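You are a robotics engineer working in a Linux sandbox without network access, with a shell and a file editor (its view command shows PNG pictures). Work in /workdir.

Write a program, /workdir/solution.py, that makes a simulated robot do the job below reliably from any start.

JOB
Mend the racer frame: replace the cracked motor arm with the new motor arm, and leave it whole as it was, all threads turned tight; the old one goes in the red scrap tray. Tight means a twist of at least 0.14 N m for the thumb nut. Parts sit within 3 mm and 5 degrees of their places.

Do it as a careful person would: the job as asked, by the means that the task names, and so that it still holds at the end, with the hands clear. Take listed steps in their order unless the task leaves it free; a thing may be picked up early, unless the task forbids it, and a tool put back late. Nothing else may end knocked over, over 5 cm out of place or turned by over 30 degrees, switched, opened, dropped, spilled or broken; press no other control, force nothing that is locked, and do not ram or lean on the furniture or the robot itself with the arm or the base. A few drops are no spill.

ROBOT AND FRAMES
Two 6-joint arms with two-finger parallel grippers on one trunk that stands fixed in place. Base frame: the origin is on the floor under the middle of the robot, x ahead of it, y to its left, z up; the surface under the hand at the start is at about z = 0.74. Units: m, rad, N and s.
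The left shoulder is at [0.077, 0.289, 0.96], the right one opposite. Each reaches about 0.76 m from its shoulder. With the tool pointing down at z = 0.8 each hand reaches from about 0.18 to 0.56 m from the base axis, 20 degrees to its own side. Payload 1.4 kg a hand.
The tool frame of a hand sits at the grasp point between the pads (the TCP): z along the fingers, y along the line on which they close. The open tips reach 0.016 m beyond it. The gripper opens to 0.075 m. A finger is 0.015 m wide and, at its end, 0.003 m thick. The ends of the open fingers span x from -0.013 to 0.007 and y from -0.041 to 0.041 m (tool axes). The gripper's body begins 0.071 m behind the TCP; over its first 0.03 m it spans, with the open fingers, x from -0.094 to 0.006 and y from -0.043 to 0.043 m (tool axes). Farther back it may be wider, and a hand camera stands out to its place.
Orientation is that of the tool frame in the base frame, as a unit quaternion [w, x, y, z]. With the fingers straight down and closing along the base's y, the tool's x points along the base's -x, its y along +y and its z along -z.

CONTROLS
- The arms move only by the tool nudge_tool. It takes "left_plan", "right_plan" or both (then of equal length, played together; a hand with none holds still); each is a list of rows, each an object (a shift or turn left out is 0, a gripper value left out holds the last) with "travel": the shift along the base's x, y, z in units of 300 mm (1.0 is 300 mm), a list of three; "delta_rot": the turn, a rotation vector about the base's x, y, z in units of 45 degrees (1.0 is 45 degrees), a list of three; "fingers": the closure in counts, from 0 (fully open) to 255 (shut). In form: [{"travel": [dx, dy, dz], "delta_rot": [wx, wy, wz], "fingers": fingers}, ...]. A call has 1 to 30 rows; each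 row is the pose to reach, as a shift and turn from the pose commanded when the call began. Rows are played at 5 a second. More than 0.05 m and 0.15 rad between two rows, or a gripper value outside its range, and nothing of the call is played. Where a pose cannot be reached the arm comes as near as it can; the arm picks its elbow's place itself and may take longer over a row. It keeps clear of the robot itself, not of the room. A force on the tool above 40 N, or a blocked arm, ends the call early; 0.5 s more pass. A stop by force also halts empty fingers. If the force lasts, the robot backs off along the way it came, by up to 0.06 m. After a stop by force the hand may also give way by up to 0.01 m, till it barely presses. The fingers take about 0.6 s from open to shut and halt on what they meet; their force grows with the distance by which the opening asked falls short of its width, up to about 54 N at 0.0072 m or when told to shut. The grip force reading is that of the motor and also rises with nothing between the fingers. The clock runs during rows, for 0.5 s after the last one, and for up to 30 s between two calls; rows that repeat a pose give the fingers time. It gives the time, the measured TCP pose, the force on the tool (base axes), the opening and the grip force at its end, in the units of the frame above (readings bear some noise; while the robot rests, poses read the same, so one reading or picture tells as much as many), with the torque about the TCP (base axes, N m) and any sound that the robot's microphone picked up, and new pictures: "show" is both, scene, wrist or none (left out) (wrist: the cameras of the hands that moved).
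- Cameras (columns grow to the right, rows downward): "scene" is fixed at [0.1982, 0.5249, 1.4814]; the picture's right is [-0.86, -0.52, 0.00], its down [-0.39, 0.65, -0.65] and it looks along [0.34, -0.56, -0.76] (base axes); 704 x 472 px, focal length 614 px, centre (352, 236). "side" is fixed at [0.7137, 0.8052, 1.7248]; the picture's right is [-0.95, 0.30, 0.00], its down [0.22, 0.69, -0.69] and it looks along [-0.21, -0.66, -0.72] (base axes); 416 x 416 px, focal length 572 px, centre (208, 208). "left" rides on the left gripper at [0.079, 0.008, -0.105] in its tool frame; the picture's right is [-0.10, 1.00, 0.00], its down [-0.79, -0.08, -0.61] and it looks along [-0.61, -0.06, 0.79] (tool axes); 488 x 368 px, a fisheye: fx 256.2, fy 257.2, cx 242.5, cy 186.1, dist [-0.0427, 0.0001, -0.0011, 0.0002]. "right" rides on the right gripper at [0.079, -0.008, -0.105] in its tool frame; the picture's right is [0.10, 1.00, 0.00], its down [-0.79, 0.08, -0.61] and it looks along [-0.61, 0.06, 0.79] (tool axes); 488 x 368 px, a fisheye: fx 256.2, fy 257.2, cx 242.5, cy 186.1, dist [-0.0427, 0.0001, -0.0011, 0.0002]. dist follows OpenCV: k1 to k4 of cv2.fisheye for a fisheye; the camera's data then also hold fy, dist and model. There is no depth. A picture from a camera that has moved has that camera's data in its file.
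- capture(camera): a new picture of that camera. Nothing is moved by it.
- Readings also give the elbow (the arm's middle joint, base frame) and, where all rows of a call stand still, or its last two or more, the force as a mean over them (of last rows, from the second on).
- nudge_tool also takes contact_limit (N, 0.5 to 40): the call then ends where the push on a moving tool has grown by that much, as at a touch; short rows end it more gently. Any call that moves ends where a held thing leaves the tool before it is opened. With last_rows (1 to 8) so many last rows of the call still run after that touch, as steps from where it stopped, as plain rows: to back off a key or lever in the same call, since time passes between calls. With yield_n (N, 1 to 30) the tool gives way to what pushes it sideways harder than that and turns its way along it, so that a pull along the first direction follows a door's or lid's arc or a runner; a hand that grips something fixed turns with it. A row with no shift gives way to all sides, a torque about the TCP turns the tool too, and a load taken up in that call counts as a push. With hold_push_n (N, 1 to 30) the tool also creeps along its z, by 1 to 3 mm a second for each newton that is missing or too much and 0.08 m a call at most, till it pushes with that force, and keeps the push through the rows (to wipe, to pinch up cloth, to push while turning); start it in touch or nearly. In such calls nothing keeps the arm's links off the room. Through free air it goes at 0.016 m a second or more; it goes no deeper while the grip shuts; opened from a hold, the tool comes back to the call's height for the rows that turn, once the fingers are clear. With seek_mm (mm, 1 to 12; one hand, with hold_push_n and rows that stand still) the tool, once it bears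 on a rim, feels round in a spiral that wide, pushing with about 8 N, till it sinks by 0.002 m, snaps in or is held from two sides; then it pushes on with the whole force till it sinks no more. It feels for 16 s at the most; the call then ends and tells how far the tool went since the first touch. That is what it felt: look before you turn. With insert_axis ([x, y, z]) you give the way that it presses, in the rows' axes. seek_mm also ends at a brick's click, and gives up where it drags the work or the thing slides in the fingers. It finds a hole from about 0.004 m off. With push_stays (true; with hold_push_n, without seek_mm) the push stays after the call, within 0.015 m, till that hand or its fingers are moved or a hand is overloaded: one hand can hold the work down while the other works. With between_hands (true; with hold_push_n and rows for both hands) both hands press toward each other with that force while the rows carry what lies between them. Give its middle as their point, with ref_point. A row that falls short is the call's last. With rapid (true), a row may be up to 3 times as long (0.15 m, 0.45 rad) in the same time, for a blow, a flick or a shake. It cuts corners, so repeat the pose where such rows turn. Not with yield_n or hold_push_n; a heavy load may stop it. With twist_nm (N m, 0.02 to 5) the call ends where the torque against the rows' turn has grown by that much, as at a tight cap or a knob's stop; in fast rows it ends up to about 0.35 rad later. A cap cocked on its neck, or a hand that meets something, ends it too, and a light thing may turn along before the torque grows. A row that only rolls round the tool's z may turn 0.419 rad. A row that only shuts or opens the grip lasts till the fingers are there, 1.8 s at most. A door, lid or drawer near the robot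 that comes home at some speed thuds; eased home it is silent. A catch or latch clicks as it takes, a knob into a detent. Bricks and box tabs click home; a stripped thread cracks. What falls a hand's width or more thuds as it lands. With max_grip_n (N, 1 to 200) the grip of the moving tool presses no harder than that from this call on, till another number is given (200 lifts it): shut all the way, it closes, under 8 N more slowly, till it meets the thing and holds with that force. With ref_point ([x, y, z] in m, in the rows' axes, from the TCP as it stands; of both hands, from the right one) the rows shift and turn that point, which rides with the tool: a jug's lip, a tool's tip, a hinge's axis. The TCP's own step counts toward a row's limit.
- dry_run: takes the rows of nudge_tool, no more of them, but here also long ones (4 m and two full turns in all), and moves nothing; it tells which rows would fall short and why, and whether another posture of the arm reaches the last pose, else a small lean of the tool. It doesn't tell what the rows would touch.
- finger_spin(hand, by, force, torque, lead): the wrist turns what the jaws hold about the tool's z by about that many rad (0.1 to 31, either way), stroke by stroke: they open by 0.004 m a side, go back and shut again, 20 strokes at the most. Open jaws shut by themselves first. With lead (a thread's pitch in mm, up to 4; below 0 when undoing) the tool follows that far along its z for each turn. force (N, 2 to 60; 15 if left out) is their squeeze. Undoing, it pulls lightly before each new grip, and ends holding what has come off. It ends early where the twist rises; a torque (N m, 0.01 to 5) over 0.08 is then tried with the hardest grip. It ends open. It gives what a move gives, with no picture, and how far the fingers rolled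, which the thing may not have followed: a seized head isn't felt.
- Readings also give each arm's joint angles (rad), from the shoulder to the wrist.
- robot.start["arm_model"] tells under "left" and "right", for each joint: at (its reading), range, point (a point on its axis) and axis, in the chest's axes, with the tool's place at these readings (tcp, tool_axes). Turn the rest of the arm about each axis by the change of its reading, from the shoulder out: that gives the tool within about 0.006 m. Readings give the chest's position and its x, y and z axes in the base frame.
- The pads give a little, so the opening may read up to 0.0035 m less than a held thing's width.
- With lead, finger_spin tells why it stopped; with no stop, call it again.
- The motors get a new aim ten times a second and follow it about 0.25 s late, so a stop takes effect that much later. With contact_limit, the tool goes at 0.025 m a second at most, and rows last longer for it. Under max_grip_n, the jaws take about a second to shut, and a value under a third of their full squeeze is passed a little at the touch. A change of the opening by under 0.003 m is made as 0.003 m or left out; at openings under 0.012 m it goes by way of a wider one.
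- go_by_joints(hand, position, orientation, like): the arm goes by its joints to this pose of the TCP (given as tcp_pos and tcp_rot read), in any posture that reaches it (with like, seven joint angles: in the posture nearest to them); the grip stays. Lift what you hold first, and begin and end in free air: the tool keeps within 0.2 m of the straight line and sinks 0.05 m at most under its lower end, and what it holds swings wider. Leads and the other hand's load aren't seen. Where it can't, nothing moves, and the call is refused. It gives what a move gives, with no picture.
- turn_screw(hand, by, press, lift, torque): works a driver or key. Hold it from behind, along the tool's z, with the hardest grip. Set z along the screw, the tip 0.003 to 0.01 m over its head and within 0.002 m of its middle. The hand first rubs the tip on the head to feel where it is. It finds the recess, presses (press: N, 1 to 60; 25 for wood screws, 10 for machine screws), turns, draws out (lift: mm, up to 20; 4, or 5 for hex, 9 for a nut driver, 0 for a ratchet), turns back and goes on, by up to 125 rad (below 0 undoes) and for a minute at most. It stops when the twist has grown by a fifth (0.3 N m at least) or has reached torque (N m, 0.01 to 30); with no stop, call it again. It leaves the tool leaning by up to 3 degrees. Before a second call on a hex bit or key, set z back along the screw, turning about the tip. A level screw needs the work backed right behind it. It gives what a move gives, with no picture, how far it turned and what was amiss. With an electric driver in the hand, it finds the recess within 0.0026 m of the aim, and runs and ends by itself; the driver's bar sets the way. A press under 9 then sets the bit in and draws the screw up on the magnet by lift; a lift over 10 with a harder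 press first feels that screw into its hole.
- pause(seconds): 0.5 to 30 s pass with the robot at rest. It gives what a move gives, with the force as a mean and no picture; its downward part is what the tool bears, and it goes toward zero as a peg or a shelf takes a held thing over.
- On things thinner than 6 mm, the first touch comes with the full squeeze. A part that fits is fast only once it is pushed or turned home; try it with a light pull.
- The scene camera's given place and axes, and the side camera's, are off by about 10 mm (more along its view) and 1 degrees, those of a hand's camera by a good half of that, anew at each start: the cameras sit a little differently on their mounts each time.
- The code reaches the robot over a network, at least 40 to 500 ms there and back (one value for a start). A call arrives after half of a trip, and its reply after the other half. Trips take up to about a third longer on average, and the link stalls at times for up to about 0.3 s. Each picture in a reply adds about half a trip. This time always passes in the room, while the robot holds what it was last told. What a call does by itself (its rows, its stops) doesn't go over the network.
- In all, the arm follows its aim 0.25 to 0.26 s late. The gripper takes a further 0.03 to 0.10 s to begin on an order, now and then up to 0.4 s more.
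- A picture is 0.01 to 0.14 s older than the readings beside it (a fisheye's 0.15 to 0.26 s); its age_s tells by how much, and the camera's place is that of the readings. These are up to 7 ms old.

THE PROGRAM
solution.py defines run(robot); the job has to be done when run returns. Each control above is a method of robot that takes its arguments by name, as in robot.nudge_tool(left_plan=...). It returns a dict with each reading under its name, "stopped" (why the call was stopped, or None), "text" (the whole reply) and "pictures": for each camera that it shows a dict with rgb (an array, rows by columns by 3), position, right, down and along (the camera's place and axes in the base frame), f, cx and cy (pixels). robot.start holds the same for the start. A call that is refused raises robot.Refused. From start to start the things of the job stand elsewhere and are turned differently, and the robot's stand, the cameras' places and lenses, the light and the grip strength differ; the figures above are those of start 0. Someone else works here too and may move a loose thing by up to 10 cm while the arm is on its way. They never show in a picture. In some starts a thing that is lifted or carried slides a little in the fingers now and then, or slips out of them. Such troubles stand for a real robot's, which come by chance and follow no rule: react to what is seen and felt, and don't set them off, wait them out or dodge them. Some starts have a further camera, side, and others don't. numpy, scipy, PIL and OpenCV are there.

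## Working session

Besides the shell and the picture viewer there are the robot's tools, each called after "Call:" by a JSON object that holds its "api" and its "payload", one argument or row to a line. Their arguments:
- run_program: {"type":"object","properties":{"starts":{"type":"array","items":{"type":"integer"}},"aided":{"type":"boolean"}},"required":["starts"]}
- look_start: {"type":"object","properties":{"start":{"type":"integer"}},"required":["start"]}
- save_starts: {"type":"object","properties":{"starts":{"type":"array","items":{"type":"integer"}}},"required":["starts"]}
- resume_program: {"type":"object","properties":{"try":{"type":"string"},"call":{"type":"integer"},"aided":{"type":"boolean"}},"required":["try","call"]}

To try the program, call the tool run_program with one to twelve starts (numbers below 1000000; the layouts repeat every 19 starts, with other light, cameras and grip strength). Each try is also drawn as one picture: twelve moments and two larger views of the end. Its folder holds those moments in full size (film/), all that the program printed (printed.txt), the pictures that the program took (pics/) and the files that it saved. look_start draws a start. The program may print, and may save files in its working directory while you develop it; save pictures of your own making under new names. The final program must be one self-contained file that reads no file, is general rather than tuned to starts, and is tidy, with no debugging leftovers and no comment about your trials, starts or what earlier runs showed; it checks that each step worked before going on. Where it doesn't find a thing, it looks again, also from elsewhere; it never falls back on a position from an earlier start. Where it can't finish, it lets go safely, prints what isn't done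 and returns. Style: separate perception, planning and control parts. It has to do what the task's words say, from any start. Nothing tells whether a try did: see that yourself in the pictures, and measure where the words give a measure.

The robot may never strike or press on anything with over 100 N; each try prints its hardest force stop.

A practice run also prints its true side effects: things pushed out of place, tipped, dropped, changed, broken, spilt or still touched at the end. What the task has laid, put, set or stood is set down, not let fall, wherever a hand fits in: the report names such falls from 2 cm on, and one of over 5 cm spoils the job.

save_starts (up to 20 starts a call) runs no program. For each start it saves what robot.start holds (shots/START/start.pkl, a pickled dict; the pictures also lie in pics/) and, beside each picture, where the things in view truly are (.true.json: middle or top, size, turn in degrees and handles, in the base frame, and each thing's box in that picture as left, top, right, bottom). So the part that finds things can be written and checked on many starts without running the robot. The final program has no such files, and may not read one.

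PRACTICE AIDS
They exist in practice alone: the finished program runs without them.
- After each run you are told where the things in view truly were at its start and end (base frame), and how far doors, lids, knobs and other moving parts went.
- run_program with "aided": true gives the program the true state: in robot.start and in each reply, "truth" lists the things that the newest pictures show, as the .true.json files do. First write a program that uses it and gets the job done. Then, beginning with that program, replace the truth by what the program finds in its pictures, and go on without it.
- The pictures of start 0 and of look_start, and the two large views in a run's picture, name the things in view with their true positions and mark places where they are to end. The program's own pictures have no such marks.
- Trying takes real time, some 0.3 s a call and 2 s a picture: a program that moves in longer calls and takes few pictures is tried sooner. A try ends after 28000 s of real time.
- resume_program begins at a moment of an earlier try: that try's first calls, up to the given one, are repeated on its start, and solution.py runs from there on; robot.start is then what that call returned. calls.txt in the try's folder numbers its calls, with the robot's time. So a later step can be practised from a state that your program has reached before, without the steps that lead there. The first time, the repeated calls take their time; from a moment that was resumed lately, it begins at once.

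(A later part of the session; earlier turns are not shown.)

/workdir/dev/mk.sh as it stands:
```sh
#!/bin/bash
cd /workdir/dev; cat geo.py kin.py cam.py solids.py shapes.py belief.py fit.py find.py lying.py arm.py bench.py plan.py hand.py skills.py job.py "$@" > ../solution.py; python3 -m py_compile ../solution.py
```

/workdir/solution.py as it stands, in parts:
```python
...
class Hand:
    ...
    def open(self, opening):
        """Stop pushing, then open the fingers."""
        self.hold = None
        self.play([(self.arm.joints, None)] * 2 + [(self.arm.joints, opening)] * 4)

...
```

Call:
{"api": "run_program", "payload": {
  "starts": [200,202,204,205,209,211,223,224],
  "aided": true
}}

```text
start 200: the program ran to its end; ended at 1381 s after 378 calls; force stops 0; side effects: none; picture: runs/035_start200/film.png
truly, at the start (base frame, m): motor arm middle [0.529, 0.001, 0.78], turned -45.0 degrees; motor arm middle [0.529, 0.099, 0.78], turned 45.0 degrees; motor arm middle [0.431, 0.099, 0.78], turned 135.0 degrees; motor arm middle [0.246, 0.276, 0.757], turned 63.0 degrees; clamp plate middle [0.48, 0.05, 0.779], turned -90.0 degrees; thumb nut middle [0.428, 0.05, 0.781], turned -90.0 degrees; thumb nut middle [0.532, 0.05, 0.781], turned -90.0 degrees; cracked motor arm middle [0.431, 0.001, 0.78], turned -135.0 degrees; red scrap tray top [0.47, -0.2, 0.744], turned -90.0 degrees; receiver box middle [0.265, 0.07, 0.755], turned -96.0 degrees; racer body middle [0.48, 0.05, 0.763], turned -90.0 degrees; scrap tray middle [0.47, -0.2, 0.754], turned -90.0 degrees
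truly, at the end (base frame, m): motor arm middle [0.527, -0.001, 0.78], turned -48.0 degrees; motor arm middle [0.531, 0.098, 0.78], turned 42.0 degrees; motor arm middle [0.432, 0.099, 0.78], turned 135.0 degrees; motor arm middle [0.431, 0.001, 0.78], turned -135.0 degrees; clamp plate middle [0.48, 0.05, 0.779], turned -91.0 degrees; thumb nut middle [0.428, 0.051, 0.781], turned -106.0 degrees; thumb nut middle [0.532, 0.049, 0.781], turned -131.0 degrees; cracked motor arm middle [0.467, -0.201, 0.761], turned -90.0 degrees; red scrap tray top [0.471, -0.2, 0.744], turned -90.0 degrees; scrap tray middle [0.471, -0.2, 0.754], turned -90.0 degrees; receiver box middle [0.265, 0.07, 0.755], turned -96.0 degrees; racer body middle [0.48, 0.05, 0.763], turned -91.0 degrees
[206] step 7: the thumb nut was not where it was expected
[288] step 8: the thumb nut was not where it was expected
done 378

start 202: the program ran to its end; ended at 1312 s after 350 calls; force stops 0; side effects: none; picture: runs/035_start202/film.png
truly, at the start (base frame, m): motor arm middle [0.529, 0.051, 0.78], turned -45.0 degrees; motor arm middle [0.529, 0.149, 0.78], turned 45.0 degrees; motor arm middle [0.431, 0.149, 0.78], turned 135.0 degrees; motor arm middle [0.313, 0.333, 0.757], turned 179.0 degrees; clamp plate middle [0.48, 0.1, 0.779], turned -90.0 degrees; thumb nut middle [0.428, 0.1, 0.781], turned -90.0 degrees; thumb nut middle [0.532, 0.1, 0.781], turned -90.0 degrees; cracked motor arm middle [0.431, 0.051, 0.78], turned -135.0 degrees; red scrap tray top [0.47, -0.15, 0.744], turned -90.0 degrees; scrap tray middle [0.47, -0.15, 0.754], turned -90.0 degrees; receiver box middle [0.265, 0.12, 0.755], turned -96.0 degrees; racer body middle [0.48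, 0.1, 0.763], turned -90.0 degrees
truly, at the end (base frame, m): motor arm middle [0.527, 0.049, 0.78], turned -48.0 degrees; motor arm middle [0.529, 0.149, 0.78], turned 45.0 degrees; motor arm middle [0.431, 0.149, 0.78], turned 135.0 degrees; motor arm middle [0.43, 0.052, 0.78], turned -136.0 degrees; clamp plate middle [0.479, 0.1, 0.779], turned -91.0 degrees; thumb nut middle [0.428, 0.101, 0.781], turned -106.0 degrees; thumb nut middle [0.532, 0.099, 0.781], turned -108.0 degrees; cracked motor arm middle [0.471, -0.152, 0.761], turned -88.0 degrees; red scrap tray top [0.478, -0.15, 0.744], turned -90.0 degrees; receiver box middle [0.265, 0.12, 0.755], turned -96.0 degrees; scrap tray middle [0.478, -0.15, 0.754], turned -90.0 degrees; racer body middle [0.48, 0.1, 0.763], turned -91.0 degrees
[190] step 7: the thumb nut was not where it was expected
[279] step 8: the thumb nut was not where it was expected
done 350

start 204: the program ran to its end; ended at 1592 s after 404 calls; force stops 0; side effects: none; picture: runs/035_start204/film.png
truly, at the start (base frame, m): motor arm middle [0.529, 0.151, 0.78], turned -45.0 degrees; motor arm middle [0.529, 0.249, 0.78], turned 45.0 degrees; motor arm middle [0.431, 0.249, 0.78], turned 135.0 degrees; motor arm middle [0.441, 0.393, 0.757], turned 116.0 degrees; clamp plate middle [0.48, 0.2, 0.779], turned -90.0 degrees; thumb nut middle [0.428, 0.2, 0.781], turned -90.0 degrees; thumb nut middle [0.532, 0.2, 0.781], turned -90.0 degrees; cracked motor arm middle [0.431, 0.151, 0.78], turned -135.0 degrees; red scrap tray top [0.47, -0.05, 0.744], turned -90.0 degrees; receiver box middle [0.265, 0.22, 0.755], turned -96.0 degrees; racer body middle [0.48, 0.2, 0.763], turned -90.0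 degrees; scrap tray middle [0.47, -0.05, 0.754], turned -90.0 degrees; leaflet middle [0.694, 0.191, 0.873], turned -89.0 degrees
truly, at the end (base frame, m): motor arm middle [0.528, 0.151, 0.78], turned -45.0 degrees; motor arm middle [0.529, 0.249, 0.78], turned 46.0 degrees; motor arm middle [0.432, 0.25, 0.78], turned 133.0 degrees; motor arm middle [0.429, 0.152, 0.78], turned -137.0 degrees; clamp plate middle [0.479, 0.2, 0.779], turned -91.0 degrees; thumb nut middle [0.428, 0.201, 0.781], turned -111.0 degrees; thumb nut middle [0.532, 0.199, 0.781], turned -89.0 degrees; cracked motor arm middle [0.471, -0.037, 0.761], turned -88.0 degrees; red scrap tray top [0.478, -0.049, 0.744], turned -90.0 degrees; receiver box middle [0.265, 0.22, 0.755], turned -96.0 degrees; racer body middle [0.48, 0.2, 0.763], turned -91.0 degrees; scrap tray middle [0.478, -0.049, 0.754], turned -90.0 degrees
[152] step 5: the motor arm was not where it was expected
[195] step 6: the clamp plate was not where it was expected
[236] step 7: the thumb nut was not where it was expected
[309] step 8: the thumb nut was not where it was expected
done 404

start 205: the program ran to its end; ended at 1549 s after 398 calls; force stops 0; side effects: none; picture: runs/035_start205/film.png
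truly, at the start (base frame, m): motor arm middle [0.529, 0.101, 0.78], turned -45.0 degrees; motor arm middle [0.529, 0.199, 0.78], turned 45.0 degrees; motor arm middle [0.431, 0.199, 0.78], turned 135.0 degrees; motor arm middle [0.512, 0.337, 0.757], turned -53.0 degrees; clamp plate middle [0.48, 0.15, 0.779], turned -90.0 degrees; thumb nut middle [0.428, 0.15, 0.781], turned -90.0 degrees; thumb nut middle [0.532, 0.15, 0.781], turned -90.0 degrees; cracked motor arm middle [0.431, 0.101, 0.78], turned -135.0 degrees; red scrap tray top [0.47, -0.1, 0.744], turned -90.0 degrees; receiver box middle [0.265, 0.17, 0.755], turned -96.0 degrees; racer body middle [0.48, 0.15, 0.763], turned -90.0 degrees; scrap tray middle [0.47, -0.1, 0.754], turned -90.0 degrees
truly, at the end (base frame, m): motor arm middle [0.529, 0.1, 0.78], turned -46.0 degrees; motor arm middle [0.529, 0.199, 0.78], turned 46.0 degrees; motor arm middle [0.432, 0.2, 0.78], turned 133.0 degrees; motor arm middle [0.43, 0.102, 0.78], turned -137.0 degrees; clamp plate middle [0.48, 0.15, 0.779], turned -91.0 degrees; thumb nut middle [0.428, 0.151, 0.781], turned -103.0 degrees; thumb nut middle [0.532, 0.149, 0.781], turned -88.0 degrees; cracked motor arm middle [0.472, -0.1, 0.761], turned -90.0 degrees; red scrap tray top [0.471, -0.098, 0.744], turned -90.0 degrees; receiver box middle [0.265, 0.17, 0.755], turned -96.0 degrees; racer body middle [0.48, 0.15, 0.763], turned -91.0 degrees; scrap tray middle [0.471, -0.098, 0.754], turned -90.0 degrees
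[242] step 7: the thumb nut was not where it was expected
[320] step 8: the thumb nut was not where it was expected
done 398

start 209: the program ran to its end; ended at 1837 s after 525 calls; force stops 0; side effects: none; picture: runs/035_start209/film.png
truly, at the start (base frame, m): motor arm middle [0.579, 0.001, 0.78], turned -45.0 degrees; motor arm middle [0.579, 0.099, 0.78], turned 45.0 degrees; motor arm middle [0.481, 0.099, 0.78], turned 135.0 degrees; motor arm middle [0.464, 0.253, 0.757], turned -74.0 degrees; clamp plate middle [0.53, 0.05, 0.779], turned -90.0 degrees; thumb nut middle [0.478, 0.05, 0.781], turned -90.0 degrees; thumb nut middle [0.582, 0.05, 0.781], turned -90.0 degrees; cracked motor arm middle [0.481, 0.001, 0.78], turned -135.0 degrees; red scrap tray top [0.52, -0.2, 0.744], turned -90.0 degrees; receiver box middle [0.315, 0.07, 0.755], turned -96.0 degrees; racer body middle [0.53, 0.05, 0.763], turned -90.0 degrees; scrap tray middle [0.52, -0.2, 0.754], turned -90.0 degrees
truly, at the end (base frame, m): motor arm middle [0.577, -0.001, 0.78], turned -48.0 degrees; motor arm middle [0.581, 0.098, 0.78], turned 44.0 degrees; motor arm middle [0.481, 0.099, 0.78], turned 135.0 degrees; motor arm middle [0.481, 0.001, 0.78], turned -135.0 degrees; clamp plate middle [0.53, 0.05, 0.779], turned -91.0 degrees; thumb nut middle [0.478, 0.051, 0.781], turned -97.0 degrees; thumb nut middle [0.582, 0.049, 0.781], turned -150.0 degrees; cracked motor arm middle [0.524, -0.201, 0.761], turned -89.0 degrees; red scrap tray top [0.529, -0.2, 0.744], turned -90.0 degrees; receiver box middle [0.315, 0.07, 0.755], turned -96.0 degrees; scrap tray middle [0.529, -0.2, 0.754], turned -90.0 degrees; racer body middle [0.53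, 0.05, 0.763], turned -91.0 degrees
[179] step 5: the motor arm was not where it was expected
[268] step 6: the clamp plate was not where it was expected
[312] step 7: the thumb nut was not where it was expected
[408] step 8: the thumb nut was not where it was expected
done 525

start 211: the program ran to its end; ended at 1496 s after 367 calls; force stops 0; side effects: none; picture: runs/035_start211/film.png
truly, at the start (base frame, m): motor arm middle [0.579, 0.101, 0.78], turned -45.0 degrees; motor arm middle [0.579, 0.199, 0.78], turned 45.0 degrees; motor arm middle [0.481, 0.199, 0.78], turned 135.0 degrees; motor arm middle [0.444, 0.423, 0.757], turned -127.0 degrees; clamp plate middle [0.53, 0.15, 0.779], turned -90.0 degrees; thumb nut middle [0.478, 0.15, 0.781], turned -90.0 degrees; thumb nut middle [0.582, 0.15, 0.781], turned -90.0 degrees; cracked motor arm middle [0.481, 0.101, 0.78], turned -135.0 degrees; red scrap tray top [0.52, -0.1, 0.744], turned -90.0 degrees; receiver box middle [0.315, 0.17, 0.755], turned -96.0 degrees; scrap tray middle [0.52, -0.1, 0.754], turned -90.0 degrees; racer body middle [0.53, 0.15, 0.763], turned -90.0 degrees
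truly, at the end (base frame, m): motor arm middle [0.578, 0.1, 0.78], turned -47.0 degrees; motor arm middle [0.58, 0.199, 0.78], turned 45.0 degrees; motor arm middle [0.481, 0.199, 0.78], turned 135.0 degrees; motor arm middle [0.481, 0.102, 0.78], turned -136.0 degrees; clamp plate middle [0.53, 0.15, 0.779], turned -91.0 degrees; thumb nut middle [0.478, 0.151, 0.781], turned -103.0 degrees; thumb nut middle [0.582, 0.149, 0.781], turned -116.0 degrees; cracked motor arm middle [0.526, -0.103, 0.761], turned -90.0 degrees; red scrap tray top [0.531, -0.098, 0.744], turned -90.0 degrees; receiver box middle [0.315, 0.17, 0.755], turned -96.0 degrees; racer body middle [0.53, 0.15, 0.763], turned -91.0 degrees; scrap tray middle [0.531, -0.098, 0.754], turned -90.0 degrees
[173] step 6: the clamp plate was not where it was expected
[208] step 7: the thumb nut was not where it was expected
[291] step 8: the thumb nut was not where it was expected
done 367

start 223: the program ran to its end; ended at 1465 s after 386 calls; force stops 0; side effects: none; picture: runs/035_start223/film.png
truly, at the start (base frame, m): motor arm middle [0.529, 0.151, 0.78], turned -45.0 degrees; motor arm middle [0.529, 0.249, 0.78], turned 45.0 degrees; motor arm middle [0.431, 0.249, 0.78], turned 135.0 degrees; motor arm middle [0.441, 0.393, 0.757], turned 116.0 degrees; clamp plate middle [0.48, 0.2, 0.779], turned -90.0 degrees; thumb nut middle [0.428, 0.2, 0.781], turned -90.0 degrees; thumb nut middle [0.532, 0.2, 0.781], turned -90.0 degrees; cracked motor arm middle [0.431, 0.151, 0.78], turned -135.0 degrees; red scrap tray top [0.47, -0.05, 0.744], turned -90.0 degrees; receiver box middle [0.265, 0.22, 0.755], turned -96.0 degrees; scrap tray middle [0.47,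 -0.05, 0.754], turned -90.0 degrees; racer body middle [0.48, 0.2, 0.763], turned -90.0 degrees; leaflet middle [0.694, 0.191, 0.873], turned -89.0 degrees
truly, at the end (base frame, m): motor arm middle [0.528, 0.15, 0.78], turned -46.0 degrees; motor arm middle [0.529, 0.249, 0.78], turned 46.0 degrees; motor arm middle [0.43, 0.249, 0.78], turned 135.0 degrees; motor arm middle [0.429, 0.152, 0.78], turned -136.0 degrees; clamp plate middle [0.479, 0.2, 0.779], turned -91.0 degrees; thumb nut middle [0.428, 0.201, 0.781], turned -98.0 degrees; thumb nut middle [0.532, 0.199, 0.781], turned -98.0 degrees; cracked motor arm middle [0.474, -0.052, 0.761], turned -90.0 degrees; red scrap tray top [0.48, -0.048, 0.744], turned -90.0 degrees; receiver box middle [0.265, 0.22, 0.755], turned -96.0 degrees; racer body middle [0.48, 0.2, 0.763], turned -91.0 degrees; scrap tray middle [0.48, -0.048, 0.754], turned -90.0 degrees
[226] step 7: the thumb nut was not where it was expected
[299] step 8: the thumb nut was not where it was expected
done 386

start 224: the program ran to its end; ended at 1512 s after 372 calls; force stops 0; side effects: none; picture: runs/035_start224/film.png
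truly, at the start (base frame, m): motor arm middle [0.529, 0.101, 0.78], turned -45.0 degrees; motor arm middle [0.529, 0.199, 0.78], turned 45.0 degrees; motor arm middle [0.431, 0.199, 0.78], turned 135.0 degrees; motor arm middle [0.512, 0.337, 0.757], turned -53.0 degrees; clamp plate middle [0.48, 0.15, 0.779], turned -90.0 degrees; thumb nut middle [0.428, 0.15, 0.781], turned -90.0 degrees; thumb nut middle [0.532, 0.15, 0.781], turned -90.0 degrees; cracked motor arm middle [0.431, 0.101, 0.78], turned -135.0 degrees; red scrap tray top [0.47, -0.1, 0.744], turned -90.0 degrees; receiver box middle [0.265, 0.17, 0.755], turned -96.0 degrees; racer body middle [0.48, 0.15, 0.763], turned -90.0 degrees; scrap tray middle [0.47, -0.1, 0.754], turned -90.0 degrees
truly, at the end (base frame, m): motor arm middle [0.529, 0.101, 0.78], turned -45.0 degrees; motor arm middle [0.529, 0.199, 0.78], turned 46.0 degrees; motor arm middle [0.432, 0.2, 0.78], turned 134.0 degrees; motor arm middle [0.429, 0.102, 0.78], turned -137.0 degrees; clamp plate middle [0.479, 0.15, 0.779], turned -91.0 degrees; thumb nut middle [0.428, 0.151, 0.781], turned -86.0 degrees; thumb nut middle [0.532, 0.149, 0.781], turned -104.0 degrees; cracked motor arm middle [0.473, -0.099, 0.761], turned -90.0 degrees; red scrap tray top [0.471, -0.096, 0.744], turned -90.0 degrees; receiver box middle [0.265, 0.17, 0.755], turned -96.0 degrees; racer body middle [0.48, 0.15, 0.763], turned -91.0 degrees; scrap tray middle [0.471, -0.096, 0.754], turned -90.0 degrees
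[159] step 5: the motor arm was not where it was expected
[207] step 5: the motor arm was not where it was expected
done 372
```

```bash
cd /workdir/runs; grep -h -A2 "INJECT MOVE" 035_start20[025]/dbg.txt 035_start22[34]/dbg.txt | grep -v "^--" | sed 's/ tip \[[^]]*\] w[0-9.]* F\[[^]]*\]//; s/racer [0-9/]* ([^)]*)//' | cut -c1-130 | head -48; echo; awk '/STEP 5/{f=1} /STEP 6/{f=0} f' 035_start224/dbg.txt | sed 's/ w[0-9.]* F\[[^]]*\]//' | cut -c1-190 | awk '/-- offer/{g=1} g' | tail -42 | head -30
```

```text
[197] INJECT MOVE 20 337 0
[197] -- close_in
[198] BAD  !n0 19/128 | thumb true [480 203   8] y-91 t0 err [27.9 -0.2  0. ]
[279] INJECT MOVE 35 18 0
[279] -- close_in
[280] BAD  !n1 8/113 | thumb true [412 212   8] y-70 t0 err [41.8 18.8  0. ]
[180] INJECT MOVE 20 208 1
[180] -- close_in
[181] ok  
[269] INJECT MOVE 20 112 1
[269] -- close_in
[270] ok  
[232] INJECT MOVE 35 209 1
[232] -- close_in
[233] ok  
[311] INJECT MOVE 95 287 0
[311] -- close_in
[312] BAD  !n1 12/128 | thumb true [323  86   8] y-94 t0 err [ 30.4 -89.    0. ]
[216] INJECT MOVE 60 264 1
[216] -- close_in
[217] ok  
[290] INJECT MOVE 35 142 0
[290] -- close_in
[291] BAD  !n1 17/118 | thumb true [379 359   8] y-95 t0 err [-17.3  22.8   0. ]
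[148] INJECT MOVE 95 139 1
[148] -- close_in
[149] ok  !
[294] INJECT MOVE 12 233 0
[294] -- close_in
[295] BAD  !n1 58/115 | thumb true [323  62   8] y-90 t0 err [-3.8 -9.6  0. ]

[187] -- offer
[189] ok  tip [436.4 102.9  80.   45.3] new 63/71 !new 51/65 racer 766/814 () held [  -0.5   -2.3   78.5 -134.8    0.3] | motor true [430  99  93] y-135 t1 err [4.2 1.6 3.3]
[190] ok  tip [434.9 102.9  37.8  45.1] new 65/72 !new 68/74 racer 496/511 () held [  -1.8   -2.3   36.4 -135.     0.3] | motor true [429 100  52] y-135 t1 err [3.6 0.7 2.2]
[191] ok  tip [436.5 103.1  33.1  45.2] new 64/74 !new 64/75 racer 491/502 () held [  -0.1   -2.    32.1 -135.     0.3] | motor true [431 100  47] y-135 t2 err [3.1 0.8 2.5]
[192] ok  tip [436.8 103.5  32.7  45.2] new 63/78 !new 63/77 racer 490/502 () held [   0.1   -1.4   31.5 -134.9    0.2] | motor true [431 101  47] y-135 t2 err [3.4 0.3 2.1]
[193] ok  tip [437.5 104.7  32.5  45.3] new 61/72 !new 61/71 racer 484/509 () held [   0.8   -0.1   31.4 -134.9    0.3] | motor true [432 102  47] y-135 t2 err [3.1 0.5 1.9]
[194] ok  tip [437.7 105.1  32.4  45.3] new 62/75 !new 62/75 racer 485/505 () held [   1.     0.4   31.4 -134.9    0.2] | motor true [432 102  47] y-135 t2 err [3.3 0.9 1.9]
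[195] ok  tip [435.7 107.1  32.1  45.3] new 64/70 !new 65/71 racer 488/501 () held [  -0.9    2.5   31.2 -134.9    0.5] | motor true [430 104  47] y-135 t2 err [3.4 0.7 1.5]
[196] ok  tip [437.  106.5  32.   45.3] new 62/70 !new 62/67 racer 500/509 () held [   0.5    2.    31.3 -134.9    0.2] | motor true [431 103  47] y-135 t2 err [3.6 1.2 1.5]
[197] ok  tip [437.1 106.   32.1  45.3] new 62/68 !new 62/68 racer 499/510 () held [   0.6    1.6   31.4 -135.     0.2] | motor true [431 103  47] y-135 t2 err [3.8 0.7 1.6]
[198] ok  tip [436.8 105.   32.4  45.2] new 64/75 !new 65/77 racer 492/508 () held [   0.4    0.5   31.8 -135.     0.3] | motor true [431 102  47] y-135 t2 err [3.4 0.7 1.9]
[199] ok  tip [437.  103.4  32.5  45.2] new 65/75 !new 44/81 racer 495/504 () held [   0.6   -1.2   31.6 -135.     0.4] | motor true [431 100  47] y-135 t2 err [3.6 1.1 2.1]
[200] ok  tip [437.7 102.9  31.8  45.1] new 65/74 !new 48/67 racer 486/502 () held [   1.4   -1.6   31.  -135.     0.5] | motor true [432 100  46] y-135 t2 err [3.2 0.7 2.4]
[201] ok  tip [435.6 103.8  28.3  45.1] new 67/86 !new 39/63 racer 469/481 () held [  -0.7   -0.8   27.2 -134.9    0.2] | motor true [430 101  43] y-135 t1 err [3.3 0.5 2. ]
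[202] ok  tip [435.8 103.9  26.8  45.1] new 68/94 new 76/100 racer 460/489 () held [  -0.6   -0.6   25.7 -134.9    0.2] | motor true [430 101  42] y-135 t1 err [3.5 0.6 1.4]
[203] ok  tip [435.8 103.9  26.3  45.1] new 69/97 !new 76/98 racer 473/492 () held [  -0.5   -0.6   25.3 -135.     0.1] | motor true [430 101  42] y-135 t1 err [3.4 0.6 1. ]
    offer -> [0.8 2.4]
[203] -- let_go
[205] BAD tip [433.7 104.9  44.1  45.1] racer 587/653 (new 49/104) | motor true [430 101  40] y-135 t0 err [3.4 0.5 0.5]
[205] -- wait
[206] BAD tip [433.7 104.8  44.2  45.1] racer 584/653 (new 48/103) | motor true [430 101  40] y-135 t0 err [3.3 0.4 0.5]
[206] -- seek
[206] -- rest
[207] ok  tip [436.6 107.1  92.7 -27. ] racer 1119/1217 (new 98/110) | motor true [430 101  40] y-135 t0 err [3.2 0.9 0.5]
[207] SETBACK the motor arm was not where it was expected
[207] ==== STEP 5 fitting the new arm
```

```bash
cd /workdir/dev; ./mk.sh; cmp ../solution.py build_034.py && echo same
```

```text
same
```

Call:
{"api": "run_program", "payload": {
  "starts": [301,302,303,304,305,306,307,308,309,310,311,312],
  "aided": false
}}

```text
start 301: the program ran to its end; ended at 1331 s after 376 calls; force stops 0; side effects: none; picture: runs/036_start301/film.png
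truly, at the start (base frame, m): motor arm middle [0.529, 0.001, 0.78], turned -45.0 degrees; motor arm middle [0.529, 0.099, 0.78], turned 45.0 degrees; motor arm middle [0.431, 0.099, 0.78], turned 135.0 degrees; motor arm middle [0.537, 0.252, 0.757], turned -112.0 degrees; clamp plate middle [0.48, 0.05, 0.779], turned -90.0 degrees; thumb nut middle [0.428, 0.05, 0.781], turned -90.0 degrees; thumb nut middle [0.532, 0.05, 0.781], turned -90.0 degrees; cracked motor arm middle [0.431, 0.001, 0.78], turned -135.0 degrees; red scrap tray top [0.47, -0.2, 0.744], turned -90.0 degrees; scrap tray middle [0.47, -0.2, 0.754], turned -90.0 degrees; receiver box middle [0.265, 0.07, 0.755], turned -96.0 degrees; racer body middle [0.48, 0.05, 0.763], turned -90.0 degrees
truly, at the end (base frame, m): motor arm middle [0.527, -0.001, 0.78], turned -48.0 degrees; motor arm middle [0.531, 0.098, 0.78], turned 42.0 degrees; motor arm middle [0.432, 0.1, 0.78], turned 135.0 degrees; motor arm middle [0.43, 0.001, 0.78], turned -136.0 degrees; clamp plate middle [0.48, 0.05, 0.779], turned -91.0 degrees; thumb nut middle [0.428, 0.051, 0.781], turned -104.0 degrees; thumb nut middle [0.532, 0.049, 0.781], turned -130.0 degrees; cracked motor arm middle [0.467, -0.199, 0.761], turned -91.0 degrees; red scrap tray top [0.47, -0.2, 0.744], turned -90.0 degrees; scrap tray middle [0.47, -0.2, 0.754], turned -90.0 degrees; receiver box middle [0.265, 0.07, 0.755], turned -96.0 degrees; racer body middle [0.48, 0.05, 0.763], turned -91.0 degrees
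The racer is mended.

start 302: the program ran to its end; ended at 1274 s after 347 calls; force stops 0; side effects: none; picture: runs/036_start302/film.png
truly, at the start (base frame, m): motor arm middle [0.579, 0.051, 0.78], turned -45.0 degrees; motor arm middle [0.579, 0.149, 0.78], turned 45.0 degrees; motor arm middle [0.481, 0.149, 0.78], turned 135.0 degrees; motor arm middle [0.454, 0.282, 0.757], turned 148.0 degrees; clamp plate middle [0.53, 0.1, 0.779], turned -90.0 degrees; thumb nut middle [0.478, 0.1, 0.781], turned -90.0 degrees; thumb nut middle [0.582, 0.1, 0.781], turned -90.0 degrees; cracked motor arm middle [0.481, 0.051, 0.78], turned -135.0 degrees; red scrap tray top [0.52, -0.15, 0.744], turned -90.0 degrees; receiver box middle [0.315, 0.12, 0.755], turned -96.0 degrees; scrap tray middle [0.52, -0.15, 0.754], turned -90.0 degrees; racer body middle [0.53, 0.1, 0.763], turned -90.0 degrees
truly, at the end (base frame, m): motor arm middle [0.578, 0.05, 0.78], turned -46.0 degrees; motor arm middle [0.58, 0.148, 0.78], turned 44.0 degrees; motor arm middle [0.482, 0.15, 0.78], turned 134.0 degrees; motor arm middle [0.481, 0.051, 0.78], turned -135.0 degrees; clamp plate middle [0.53, 0.1, 0.779], turned -91.0 degrees; thumb nut middle [0.478, 0.101, 0.781], turned -89.0 degrees; thumb nut middle [0.582, 0.099, 0.781], turned -137.0 degrees; cracked motor arm middle [0.526, -0.152, 0.761], turned -90.0 degrees; red scrap tray top [0.53, -0.149, 0.744], turned -90.0 degrees; receiver box middle [0.315, 0.12, 0.755], turned -96.0 degrees; scrap tray middle [0.53, -0.149, 0.754], turned -90.0 degrees; racer body middle [0.53, 0.1, 0.763], turned -91.0 degrees
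The racer is mended.

start 303: the program ran to its end; ended at 1224 s after 361 calls; force stops 0; side effects: none; picture: runs/036_start303/film.png
truly, at the start (base frame, m): motor arm middle [0.529, 0.001, 0.78], turned -45.0 degrees; motor arm middle [0.529, 0.099, 0.78], turned 45.0 degrees; motor arm middle [0.431, 0.099, 0.78], turned 135.0 degrees; motor arm middle [0.566, 0.369, 0.757], turned -124.0 degrees; clamp plate middle [0.48, 0.05, 0.779], turned -90.0 degrees; thumb nut middle [0.428, 0.05, 0.781], turned -90.0 degrees; thumb nut middle [0.532, 0.05, 0.781], turned -90.0 degrees; cracked motor arm middle [0.431, 0.001, 0.78], turned -135.0 degrees; red scrap tray top [0.47, -0.2, 0.744], turned -90.0 degrees; scrap tray middle [0.47, -0.2, 0.754], turned -90.0 degrees; racer body middle [0.48, 0.05, 0.763], turned -90.0 degrees; receiver box middle [0.265, 0.07, 0.755], turned -96.0 degrees
truly, at the end (base frame, m): motor arm middle [0.528, 0.0, 0.78], turned -47.0 degrees; motor arm middle [0.529, 0.099, 0.78], turned 45.0 degrees; motor arm middle [0.431, 0.1, 0.78], turned 134.0 degrees; motor arm middle [0.431, 0.001, 0.78], turned -135.0 degrees; clamp plate middle [0.48, 0.05, 0.779], turned -91.0 degrees; thumb nut middle [0.428, 0.051, 0.781], turned -95.0 degrees; thumb nut middle [0.532, 0.049, 0.781], turned -130.0 degrees; cracked motor arm middle [0.475, -0.202, 0.761], turned -89.0 degrees; red scrap tray top [0.478, -0.2, 0.744], turned -90.0 degrees; scrap tray middle [0.478, -0.2, 0.754], turned -90.0 degrees; receiver box middle [0.265, 0.07, 0.755], turned -96.0 degrees; racer body middle [0.48, 0.05, 0.763], turned -91.0 degrees
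The racer is mended.

start 304: the program ran to its end; ended at 1456 s after 451 calls; force stops 0; side effects: none; picture: runs/036_start304/film.png
truly, at the start (base frame, m): motor arm middle [0.579, 0.001, 0.78], turned -45.0 degrees; motor arm middle [0.579, 0.099, 0.78], turned 45.0 degrees; motor arm middle [0.481, 0.099, 0.78], turned 135.0 degrees; motor arm middle [0.464, 0.253, 0.757], turned -74.0 degrees; clamp plate middle [0.53, 0.05, 0.779], turned -90.0 degrees; thumb nut middle [0.478, 0.05, 0.781], turned -90.0 degrees; thumb nut middle [0.582, 0.05, 0.781], turned -90.0 degrees; cracked motor arm middle [0.481, 0.001, 0.78], turned -135.0 degrees; red scrap tray top [0.52, -0.2, 0.744], turned -90.0 degrees; receiver box middle [0.315, 0.07, 0.755], turned -96.0 degrees; scrap tray middle [0.52, -0.2, 0.754], turned -90.0 degrees; racer body middle [0.53, 0.05, 0.763], turned -90.0 degrees
truly, at the end (base frame, m): motor arm middle [0.578, 0.0, 0.78], turned -46.0 degrees; motor arm middle [0.58, 0.098, 0.78], turned 45.0 degrees; motor arm middle [0.482, 0.1, 0.78], turned 134.0 degrees; motor arm middle [0.48, 0.002, 0.78], turned -137.0 degrees; clamp plate middle [0.53, 0.05, 0.779], turned -91.0 degrees; thumb nut middle [0.478, 0.051, 0.781], turned -97.0 degrees; thumb nut middle [0.582, 0.049, 0.781], turned -166.0 degrees; cracked motor arm middle [0.524, -0.204, 0.761], turned -90.0 degrees; red scrap tray top [0.522, -0.2, 0.744], turned -90.0 degrees; receiver box middle [0.315, 0.07, 0.755], turned -96.0 degrees; scrap tray middle [0.522, -0.2, 0.754], turned -90.0 degrees; racer body middle [0.53, 0.05, 0.763], turned -91.0 degrees
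Setback while putting the cracked arm in the scrap tray: the scrap tray was not where it was expected.
Setback while putting the cracked arm in the scrap tray: the scrap tray was not where it was expected.
Setback while screwing a thumb nut on: the thumb nut was not where it was expected.
The racer is mended.

start 305: the program ran to its end; ended at 1296 s after 359 calls; force stops 0; side effects: none; picture: runs/036_start305/film.png
truly, at the start (base frame, m): motor arm middle [0.529, 0.101, 0.78], turned -45.0 degrees; motor arm middle [0.529, 0.199, 0.78], turned 45.0 degrees; motor arm middle [0.431, 0.199, 0.78], turned 135.0 degrees; motor arm middle [0.431, 0.402, 0.757], turned -18.0 degrees; clamp plate middle [0.48, 0.15, 0.779], turned -90.0 degrees; thumb nut middle [0.428, 0.15, 0.781], turned -90.0 degrees; thumb nut middle [0.532, 0.15, 0.781], turned -90.0 degrees; cracked motor arm middle [0.431, 0.101, 0.78], turned -135.0 degrees; red scrap tray top [0.47, -0.1, 0.744], turned -90.0 degrees; receiver box middle [0.265, 0.17, 0.755], turned -96.0 degrees; racer body middle [0.48, 0.15, 0.763], turned -90.0 degrees; scrap tray middle [0.47, -0.1, 0.754], turned -90.0 degrees
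truly, at the end (base frame, m): motor arm middle [0.528, 0.099, 0.78], turned -48.0 degrees; motor arm middle [0.529, 0.199, 0.78], turned 45.0 degrees; motor arm middle [0.433, 0.2, 0.78], turned 132.0 degrees; motor arm middle [0.429, 0.103, 0.78], turned -138.0 degrees; clamp plate middle [0.479, 0.15, 0.779], turned -92.0 degrees; thumb nut middle [0.428, 0.151, 0.781], turned -87.0 degrees; thumb nut middle [0.532, 0.149, 0.781], turned -128.0 degrees; cracked motor arm middle [0.473, -0.102, 0.761], turned -90.0 degrees; red scrap tray top [0.476, -0.097, 0.744], turned -91.0 degrees; receiver box middle [0.265, 0.17, 0.755], turned -96.0 degrees; racer body middle [0.48, 0.15, 0.763], turned -91.0 degrees; scrap tray middle [0.476, -0.097, 0.754], turned -91.0 degrees
The racer is mended.

start 306: the program ran to its end; ended at 1237 s after 341 calls; force stops 0; side effects: none; picture: runs/036_start306/film.png
truly, at the start (base frame, m): motor arm middle [0.579, 0.101, 0.78], turned -45.0 degrees; motor arm middle [0.579, 0.199, 0.78], turned 45.0 degrees; motor arm middle [0.481, 0.199, 0.78], turned 135.0 degrees; motor arm middle [0.444, 0.423, 0.757], turned -127.0 degrees; clamp plate middle [0.53, 0.15, 0.779], turned -90.0 degrees; thumb nut middle [0.478, 0.15, 0.781], turned -90.0 degrees; thumb nut middle [0.582, 0.15, 0.781], turned -90.0 degrees; cracked motor arm middle [0.481, 0.101, 0.78], turned -135.0 degrees; red scrap tray top [0.52, -0.1, 0.744], turned -90.0 degrees; receiver box middle [0.315, 0.17, 0.755], turned -96.0 degrees; racer body middle [0.53, 0.15, 0.763], turned -90.0 degrees; scrap tray middle [0.52, -0.1, 0.754], turned -90.0 degrees
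truly, at the end (base frame, m): motor arm middle [0.578, 0.099, 0.78], turned -48.0 degrees; motor arm middle [0.581, 0.198, 0.78], turned 43.0 degrees; motor arm middle [0.482, 0.199, 0.78], turned 135.0 degrees; motor arm middle [0.48, 0.102, 0.78], turned -137.0 degrees; clamp plate middle [0.53, 0.15, 0.779], turned -91.0 degrees; thumb nut middle [0.478, 0.151, 0.781], turned -84.0 degrees; thumb nut middle [0.582, 0.149, 0.781], turned -134.0 degrees; cracked motor arm middle [0.52, -0.095, 0.761], turned -90.0 degrees; red scrap tray top [0.519, -0.097, 0.744], turned -90.0 degrees; receiver box middle [0.315, 0.17, 0.755], turned -96.0 degrees; racer body middle [0.53, 0.15, 0.763], turned -91.0 degrees; scrap tray middle [0.519, -0.097, 0.754], turned -90.0 degrees
The racer is mended.

start 307: the program ran to its end; ended at 1220 s after 336 calls; force stops 0; side effects: none; picture: runs/036_start307/film.png
truly, at the start (base frame, m): motor arm middle [0.529, 0.101, 0.78], turned -45.0 degrees; motor arm middle [0.529, 0.199, 0.78], turned 45.0 degrees; motor arm middle [0.431, 0.199, 0.78], turned 135.0 degrees; motor arm middle [0.515, 0.344, 0.757], turned -107.0 degrees; clamp plate middle [0.48, 0.15, 0.779], turned -90.0 degrees; thumb nut middle [0.428, 0.15, 0.781], turned -90.0 degrees; thumb nut middle [0.532, 0.15, 0.781], turned -90.0 degrees; cracked motor arm middle [0.431, 0.101, 0.78], turned -135.0 degrees; red scrap tray top [0.47, -0.1, 0.744], turned -90.0 degrees; receiver box middle [0.265, 0.17, 0.755], turned -96.0 degrees; racer body middle [0.48, 0.15, 0.763], turned -90.0 degrees; scrap tray middle [0.47, -0.1, 0.754], turned -90.0 degrees
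truly, at the end (base frame, m): motor arm middle [0.528, 0.1, 0.78], turned -46.0 degrees; motor arm middle [0.53, 0.199, 0.78], turned 45.0 degrees; motor arm middle [0.431, 0.2, 0.78], turned 134.0 degrees; motor arm middle [0.429, 0.102, 0.78], turned -137.0 degrees; clamp plate middle [0.479, 0.15, 0.779], turned -91.0 degrees; thumb nut middle [0.428, 0.151, 0.781], turned -88.0 degrees; thumb nut middle [0.532, 0.149, 0.781], turned -105.0 degrees; cracked motor arm middle [0.472, -0.099, 0.761], turned -90.0 degrees; red scrap tray top [0.474, -0.096, 0.744], turned -90.0 degrees; receiver box middle [0.265, 0.17, 0.755], turned -96.0 degrees; racer body middle [0.48, 0.15, 0.763], turned -91.0 degrees; scrap tray middle [0.474, -0.096, 0.754], turned -90.0 degrees
The racer is mended.

start 308: the program ran to its end; ended at 1293 s after 375 calls; force stops 0; side effects: none; picture: runs/036_start308/film.png
truly, at the start (base frame, m): motor arm middle [0.579, 0.101, 0.78], turned -45.0 degrees; motor arm middle [0.579, 0.199, 0.78], turned 45.0 degrees; motor arm middle [0.481, 0.199, 0.78], turned 135.0 degrees; motor arm middle [0.514, 0.387, 0.757], turned 166.0 degrees; clamp plate middle [0.53, 0.15, 0.779], turned -90.0 degrees; thumb nut middle [0.478, 0.15, 0.781], turned -90.0 degrees; thumb nut middle [0.582, 0.15, 0.781], turned -90.0 degrees; cracked motor arm middle [0.481, 0.101, 0.78], turned -135.0 degrees; red scrap tray top [0.52, -0.1, 0.744], turned -90.0 degrees; receiver box middle [0.315, 0.17, 0.755], turned -96.0 degrees; racer body middle [0.53, 0.15, 0.763], turned -90.0 degrees; scrap tray middle [0.52, -0.1, 0.754], turned -90.0 degrees
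truly, at the end (base frame, m): motor arm middle [0.577, 0.099, 0.78], turned -48.0 degrees; motor arm middle [0.581, 0.198, 0.78], turned 42.0 degrees; motor arm middle [0.481, 0.199, 0.78], turned 135.0 degrees; motor arm middle [0.48, 0.102, 0.78], turned -136.0 degrees; clamp plate middle [0.529, 0.149, 0.779], turned -91.0 degrees; thumb nut middle [0.478, 0.151, 0.781], turned -85.0 degrees; thumb nut middle [0.582, 0.149, 0.781], turned 120.0 degrees; cracked motor arm middle [0.519, -0.101, 0.761], turned -90.0 degrees; red scrap tray top [0.521, -0.1, 0.744], turned -90.0 degrees; receiver box middle [0.315, 0.17, 0.755], turned -96.0 degrees; racer body middle [0.53, 0.15, 0.763], turned -91.0 degrees; scrap tray middle [0.521, -0.1, 0.754], turned -90.0 degrees
The racer is mended.

start 309: the program ran to its end; ended at 1322 s after 370 calls; force stops 0; side effects: none; picture: runs/036_start309/film.png
truly, at the start (base frame, m): motor arm middle [0.579, 0.101, 0.78], turned -45.0 degrees; motor arm middle [0.579, 0.199, 0.78], turned 45.0 degrees; motor arm middle [0.481, 0.199, 0.78], turned 135.0 degrees; motor arm middle [0.444, 0.439, 0.757], turned -8.0 degrees; clamp plate middle [0.53, 0.15, 0.779], turned -90.0 degrees; thumb nut middle [0.478, 0.15, 0.781], turned -90.0 degrees; thumb nut middle [0.582, 0.15, 0.781], turned -90.0 degrees; cracked motor arm middle [0.481, 0.101, 0.78], turned -135.0 degrees; red scrap tray top [0.52, -0.1, 0.744], turned -90.0 degrees; receiver box middle [0.315, 0.17, 0.755], turned -96.0 degrees; scrap tray middle [0.52, -0.1, 0.754], turned -90.0 degrees; racer body middle [0.53, 0.15, 0.763], turned -90.0 degrees
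truly, at the end (base frame, m): motor arm middle [0.577, 0.1, 0.78], turned -48.0 degrees; motor arm middle [0.581, 0.198, 0.78], turned 44.0 degrees; motor arm middle [0.482, 0.199, 0.78], turned 135.0 degrees; motor arm middle [0.481, 0.101, 0.78], turned -135.0 degrees; clamp plate middle [0.53, 0.149, 0.779], turned -91.0 degrees; thumb nut middle [0.478, 0.151, 0.781], turned -84.0 degrees; thumb nut middle [0.582, 0.149, 0.781], turned -121.0 degrees; cracked motor arm middle [0.525, -0.102, 0.761], turned -92.0 degrees; red scrap tray top [0.529, -0.099, 0.744], turned -90.0 degrees; receiver box middle [0.315, 0.17, 0.755], turned -96.0 degrees; racer body middle [0.53, 0.15, 0.763], turned -91.0 degrees; scrap tray middle [0.529, -0.099, 0.754], turned -90.0 degrees
The racer is mended.

start 310: the program ran to its end; ended at 1316 s after 387 calls; force stops 0; side effects: none; picture: runs/036_start310/film.png
truly, at the start (base frame, m): motor arm middle [0.529, 0.051, 0.78], turned -45.0 degrees; motor arm middle [0.529, 0.149, 0.78], turned 45.0 degrees; motor arm middle [0.431, 0.149, 0.78], turned 135.0 degrees; motor arm middle [0.506, 0.385, 0.757], turned 104.0 degrees; clamp plate middle [0.48, 0.1, 0.779], turned -90.0 degrees; thumb nut middle [0.428, 0.1, 0.781], turned -90.0 degrees; thumb nut middle [0.532, 0.1, 0.781], turned -90.0 degrees; cracked motor arm middle [0.431, 0.051, 0.78], turned -135.0 degrees; red scrap tray top [0.47, -0.15, 0.744], turned -90.0 degrees; receiver box middle [0.265, 0.12, 0.755], turned -96.0 degrees; racer body middle [0.48, 0.1, 0.763], turned -90.0 degrees; scrap tray middle [0.47, -0.15, 0.754], turned -90.0 degrees
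truly, at the end (base frame, m): motor arm middle [0.528, 0.05, 0.78], turned -47.0 degrees; motor arm middle [0.53, 0.149, 0.78], turned 45.0 degrees; motor arm middle [0.431, 0.15, 0.78], turned 134.0 degrees; motor arm middle [0.43, 0.052, 0.78], turned -137.0 degrees; clamp plate middle [0.48, 0.1, 0.779], turned -92.0 degrees; thumb nut middle [0.428, 0.101, 0.781], turned -104.0 degrees; thumb nut middle [0.532, 0.099, 0.781], turned -135.0 degrees; cracked motor arm middle [0.47, -0.152, 0.761], turned -91.0 degrees; red scrap tray top [0.473, -0.15, 0.744], turned -90.0 degrees; receiver box middle [0.265, 0.12, 0.755], turned -96.0 degrees; scrap tray middle [0.473, -0.15, 0.754], turned -90.0 degrees; racer body middle [0.48, 0.1, 0.763], turned -91.0 degrees
Setback while putting the clamp plate back: the clamp plate was not where it was expected.
The racer is mended.

start 311: the program ran to its end; ended at 1691 s after 464 calls; force stops 0; side effects: none; picture: runs/036_start311/film.png
truly, at the start (base frame, m): motor arm middle [0.579, 0.001, 0.78], turned -45.0 degrees; motor arm middle [0.579, 0.099, 0.78], turned 45.0 degrees; motor arm middle [0.481, 0.099, 0.78], turned 135.0 degrees; motor arm middle [0.538, 0.241, 0.757], turned 44.0 degrees; clamp plate middle [0.53, 0.05, 0.779], turned -90.0 degrees; thumb nut middle [0.478, 0.05, 0.781], turned -90.0 degrees; thumb nut middle [0.582, 0.05, 0.781], turned -90.0 degrees; cracked motor arm middle [0.481, 0.001, 0.78], turned -135.0 degrees; red scrap tray top [0.52, -0.2, 0.744], turned -90.0 degrees; receiver box middle [0.315, 0.07, 0.755], turned -96.0 degrees; scrap tray middle [0.52, -0.2, 0.754], turned -90.0 degrees; racer body middle [0.53, 0.05, 0.763], turned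 -90.0 degrees
truly, at the end (base frame, m): motor arm middle [0.577, -0.001, 0.78], turned -48.0 degrees; motor arm middle [0.581, 0.098, 0.78], turned 42.0 degrees; motor arm middle [0.482, 0.099, 0.78], turned 135.0 degrees; motor arm middle [0.481, 0.001, 0.78], turned -135.0 degrees; clamp plate middle [0.531, 0.05, 0.779], turned -91.0 degrees; thumb nut middle [0.478, 0.051, 0.781], turned -106.0 degrees; thumb nut middle [0.582, 0.049, 0.781], turned -142.0 degrees; cracked motor arm middle [0.521, -0.201, 0.761], turned -89.0 degrees; red scrap tray top [0.529, -0.2, 0.744], turned -90.0 degrees; receiver box middle [0.315, 0.07, 0.755], turned -96.0 degrees; scrap tray middle [0.529, -0.2, 0.754], turned -90.0 degrees
Setback while taking a thumb nut off: the thumb nut slipped out of the fingers.
The racer is mended.

start 312: the program ran to its end; ended at 1342 s after 390 calls; force stops 0; side effects: none; picture: runs/036_start312/film.png
truly, at the start (base frame, m): motor arm middle [0.579, 0.001, 0.78], turned -45.0 degrees; motor arm middle [0.579, 0.099, 0.78], turned 45.0 degrees; motor arm middle [0.481, 0.099, 0.78], turned 135.0 degrees; motor arm middle [0.437, 0.292, 0.757], turned -145.0 degrees; clamp plate middle [0.53, 0.05, 0.779], turned -90.0 degrees; thumb nut middle [0.478, 0.05, 0.781], turned -90.0 degrees; thumb nut middle [0.582, 0.05, 0.781], turned -90.0 degrees; cracked motor arm middle [0.481, 0.001, 0.78], turned -135.0 degrees; red scrap tray top [0.52, -0.2, 0.744], turned -90.0 degrees; receiver box middle [0.315, 0.07, 0.755], turned -96.0 degrees; racer body middle [0.53, 0.05, 0.763], turned -90.0 degrees; scrap tray middle [0.52, -0.2, 0.754], turned -90.0 degrees
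truly, at the end (base frame, m): motor arm middle [0.578, 0.0, 0.78], turned -47.0 degrees; motor arm middle [0.581, 0.098, 0.78], turned 42.0 degrees; motor arm middle [0.482, 0.099, 0.78], turned 135.0 degrees; motor arm middle [0.48, 0.002, 0.78], turned -137.0 degrees; clamp plate middle [0.53, 0.05, 0.779], turned -91.0 degrees; thumb nut middle [0.478, 0.051, 0.781], turned -96.0 degrees; thumb nut middle [0.582, 0.049, 0.781], turned -158.0 degrees; cracked motor arm middle [0.521, -0.201, 0.761], turned -89.0 degrees; red scrap tray top [0.526, -0.2, 0.744], turned -90.0 degrees; receiver box middle [0.315, 0.07, 0.755], turned -96.0 degrees; scrap tray middle [0.526, -0.2, 0.754], turned -90.0 degrees
The racer is mended.
```

```bash
cd /workdir; cmp solution.py dev/build_034.py && echo same; wc -l solution.py; python3 -c "import ast;ast.parse(open('solution.py').read());print('ok')"; grep -nE "open\(|np\.load|pickle|imwrite|truth" solution.py | head; ls runs | tail -14; ls runs/036_start312
```

```text
same
2409 solution.py
ok
1773:            self.open(self.arm.opening + 15 * MM)
1791:    def open(self, opening):
2055:        hand.open(grip.opening)
2253:                hand.open(TURNING_OPENING)
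2281:                    hand.open(NUT.grip.opening)
035_start223
035_start224
036_start301
036_start302
036_start303
036_start304
036_start305
036_start306
036_start307
036_start308
036_start309
036_start310
036_start311
036_start312
calls.txt
film
film.png
pics
printed.txt
solution.py
```

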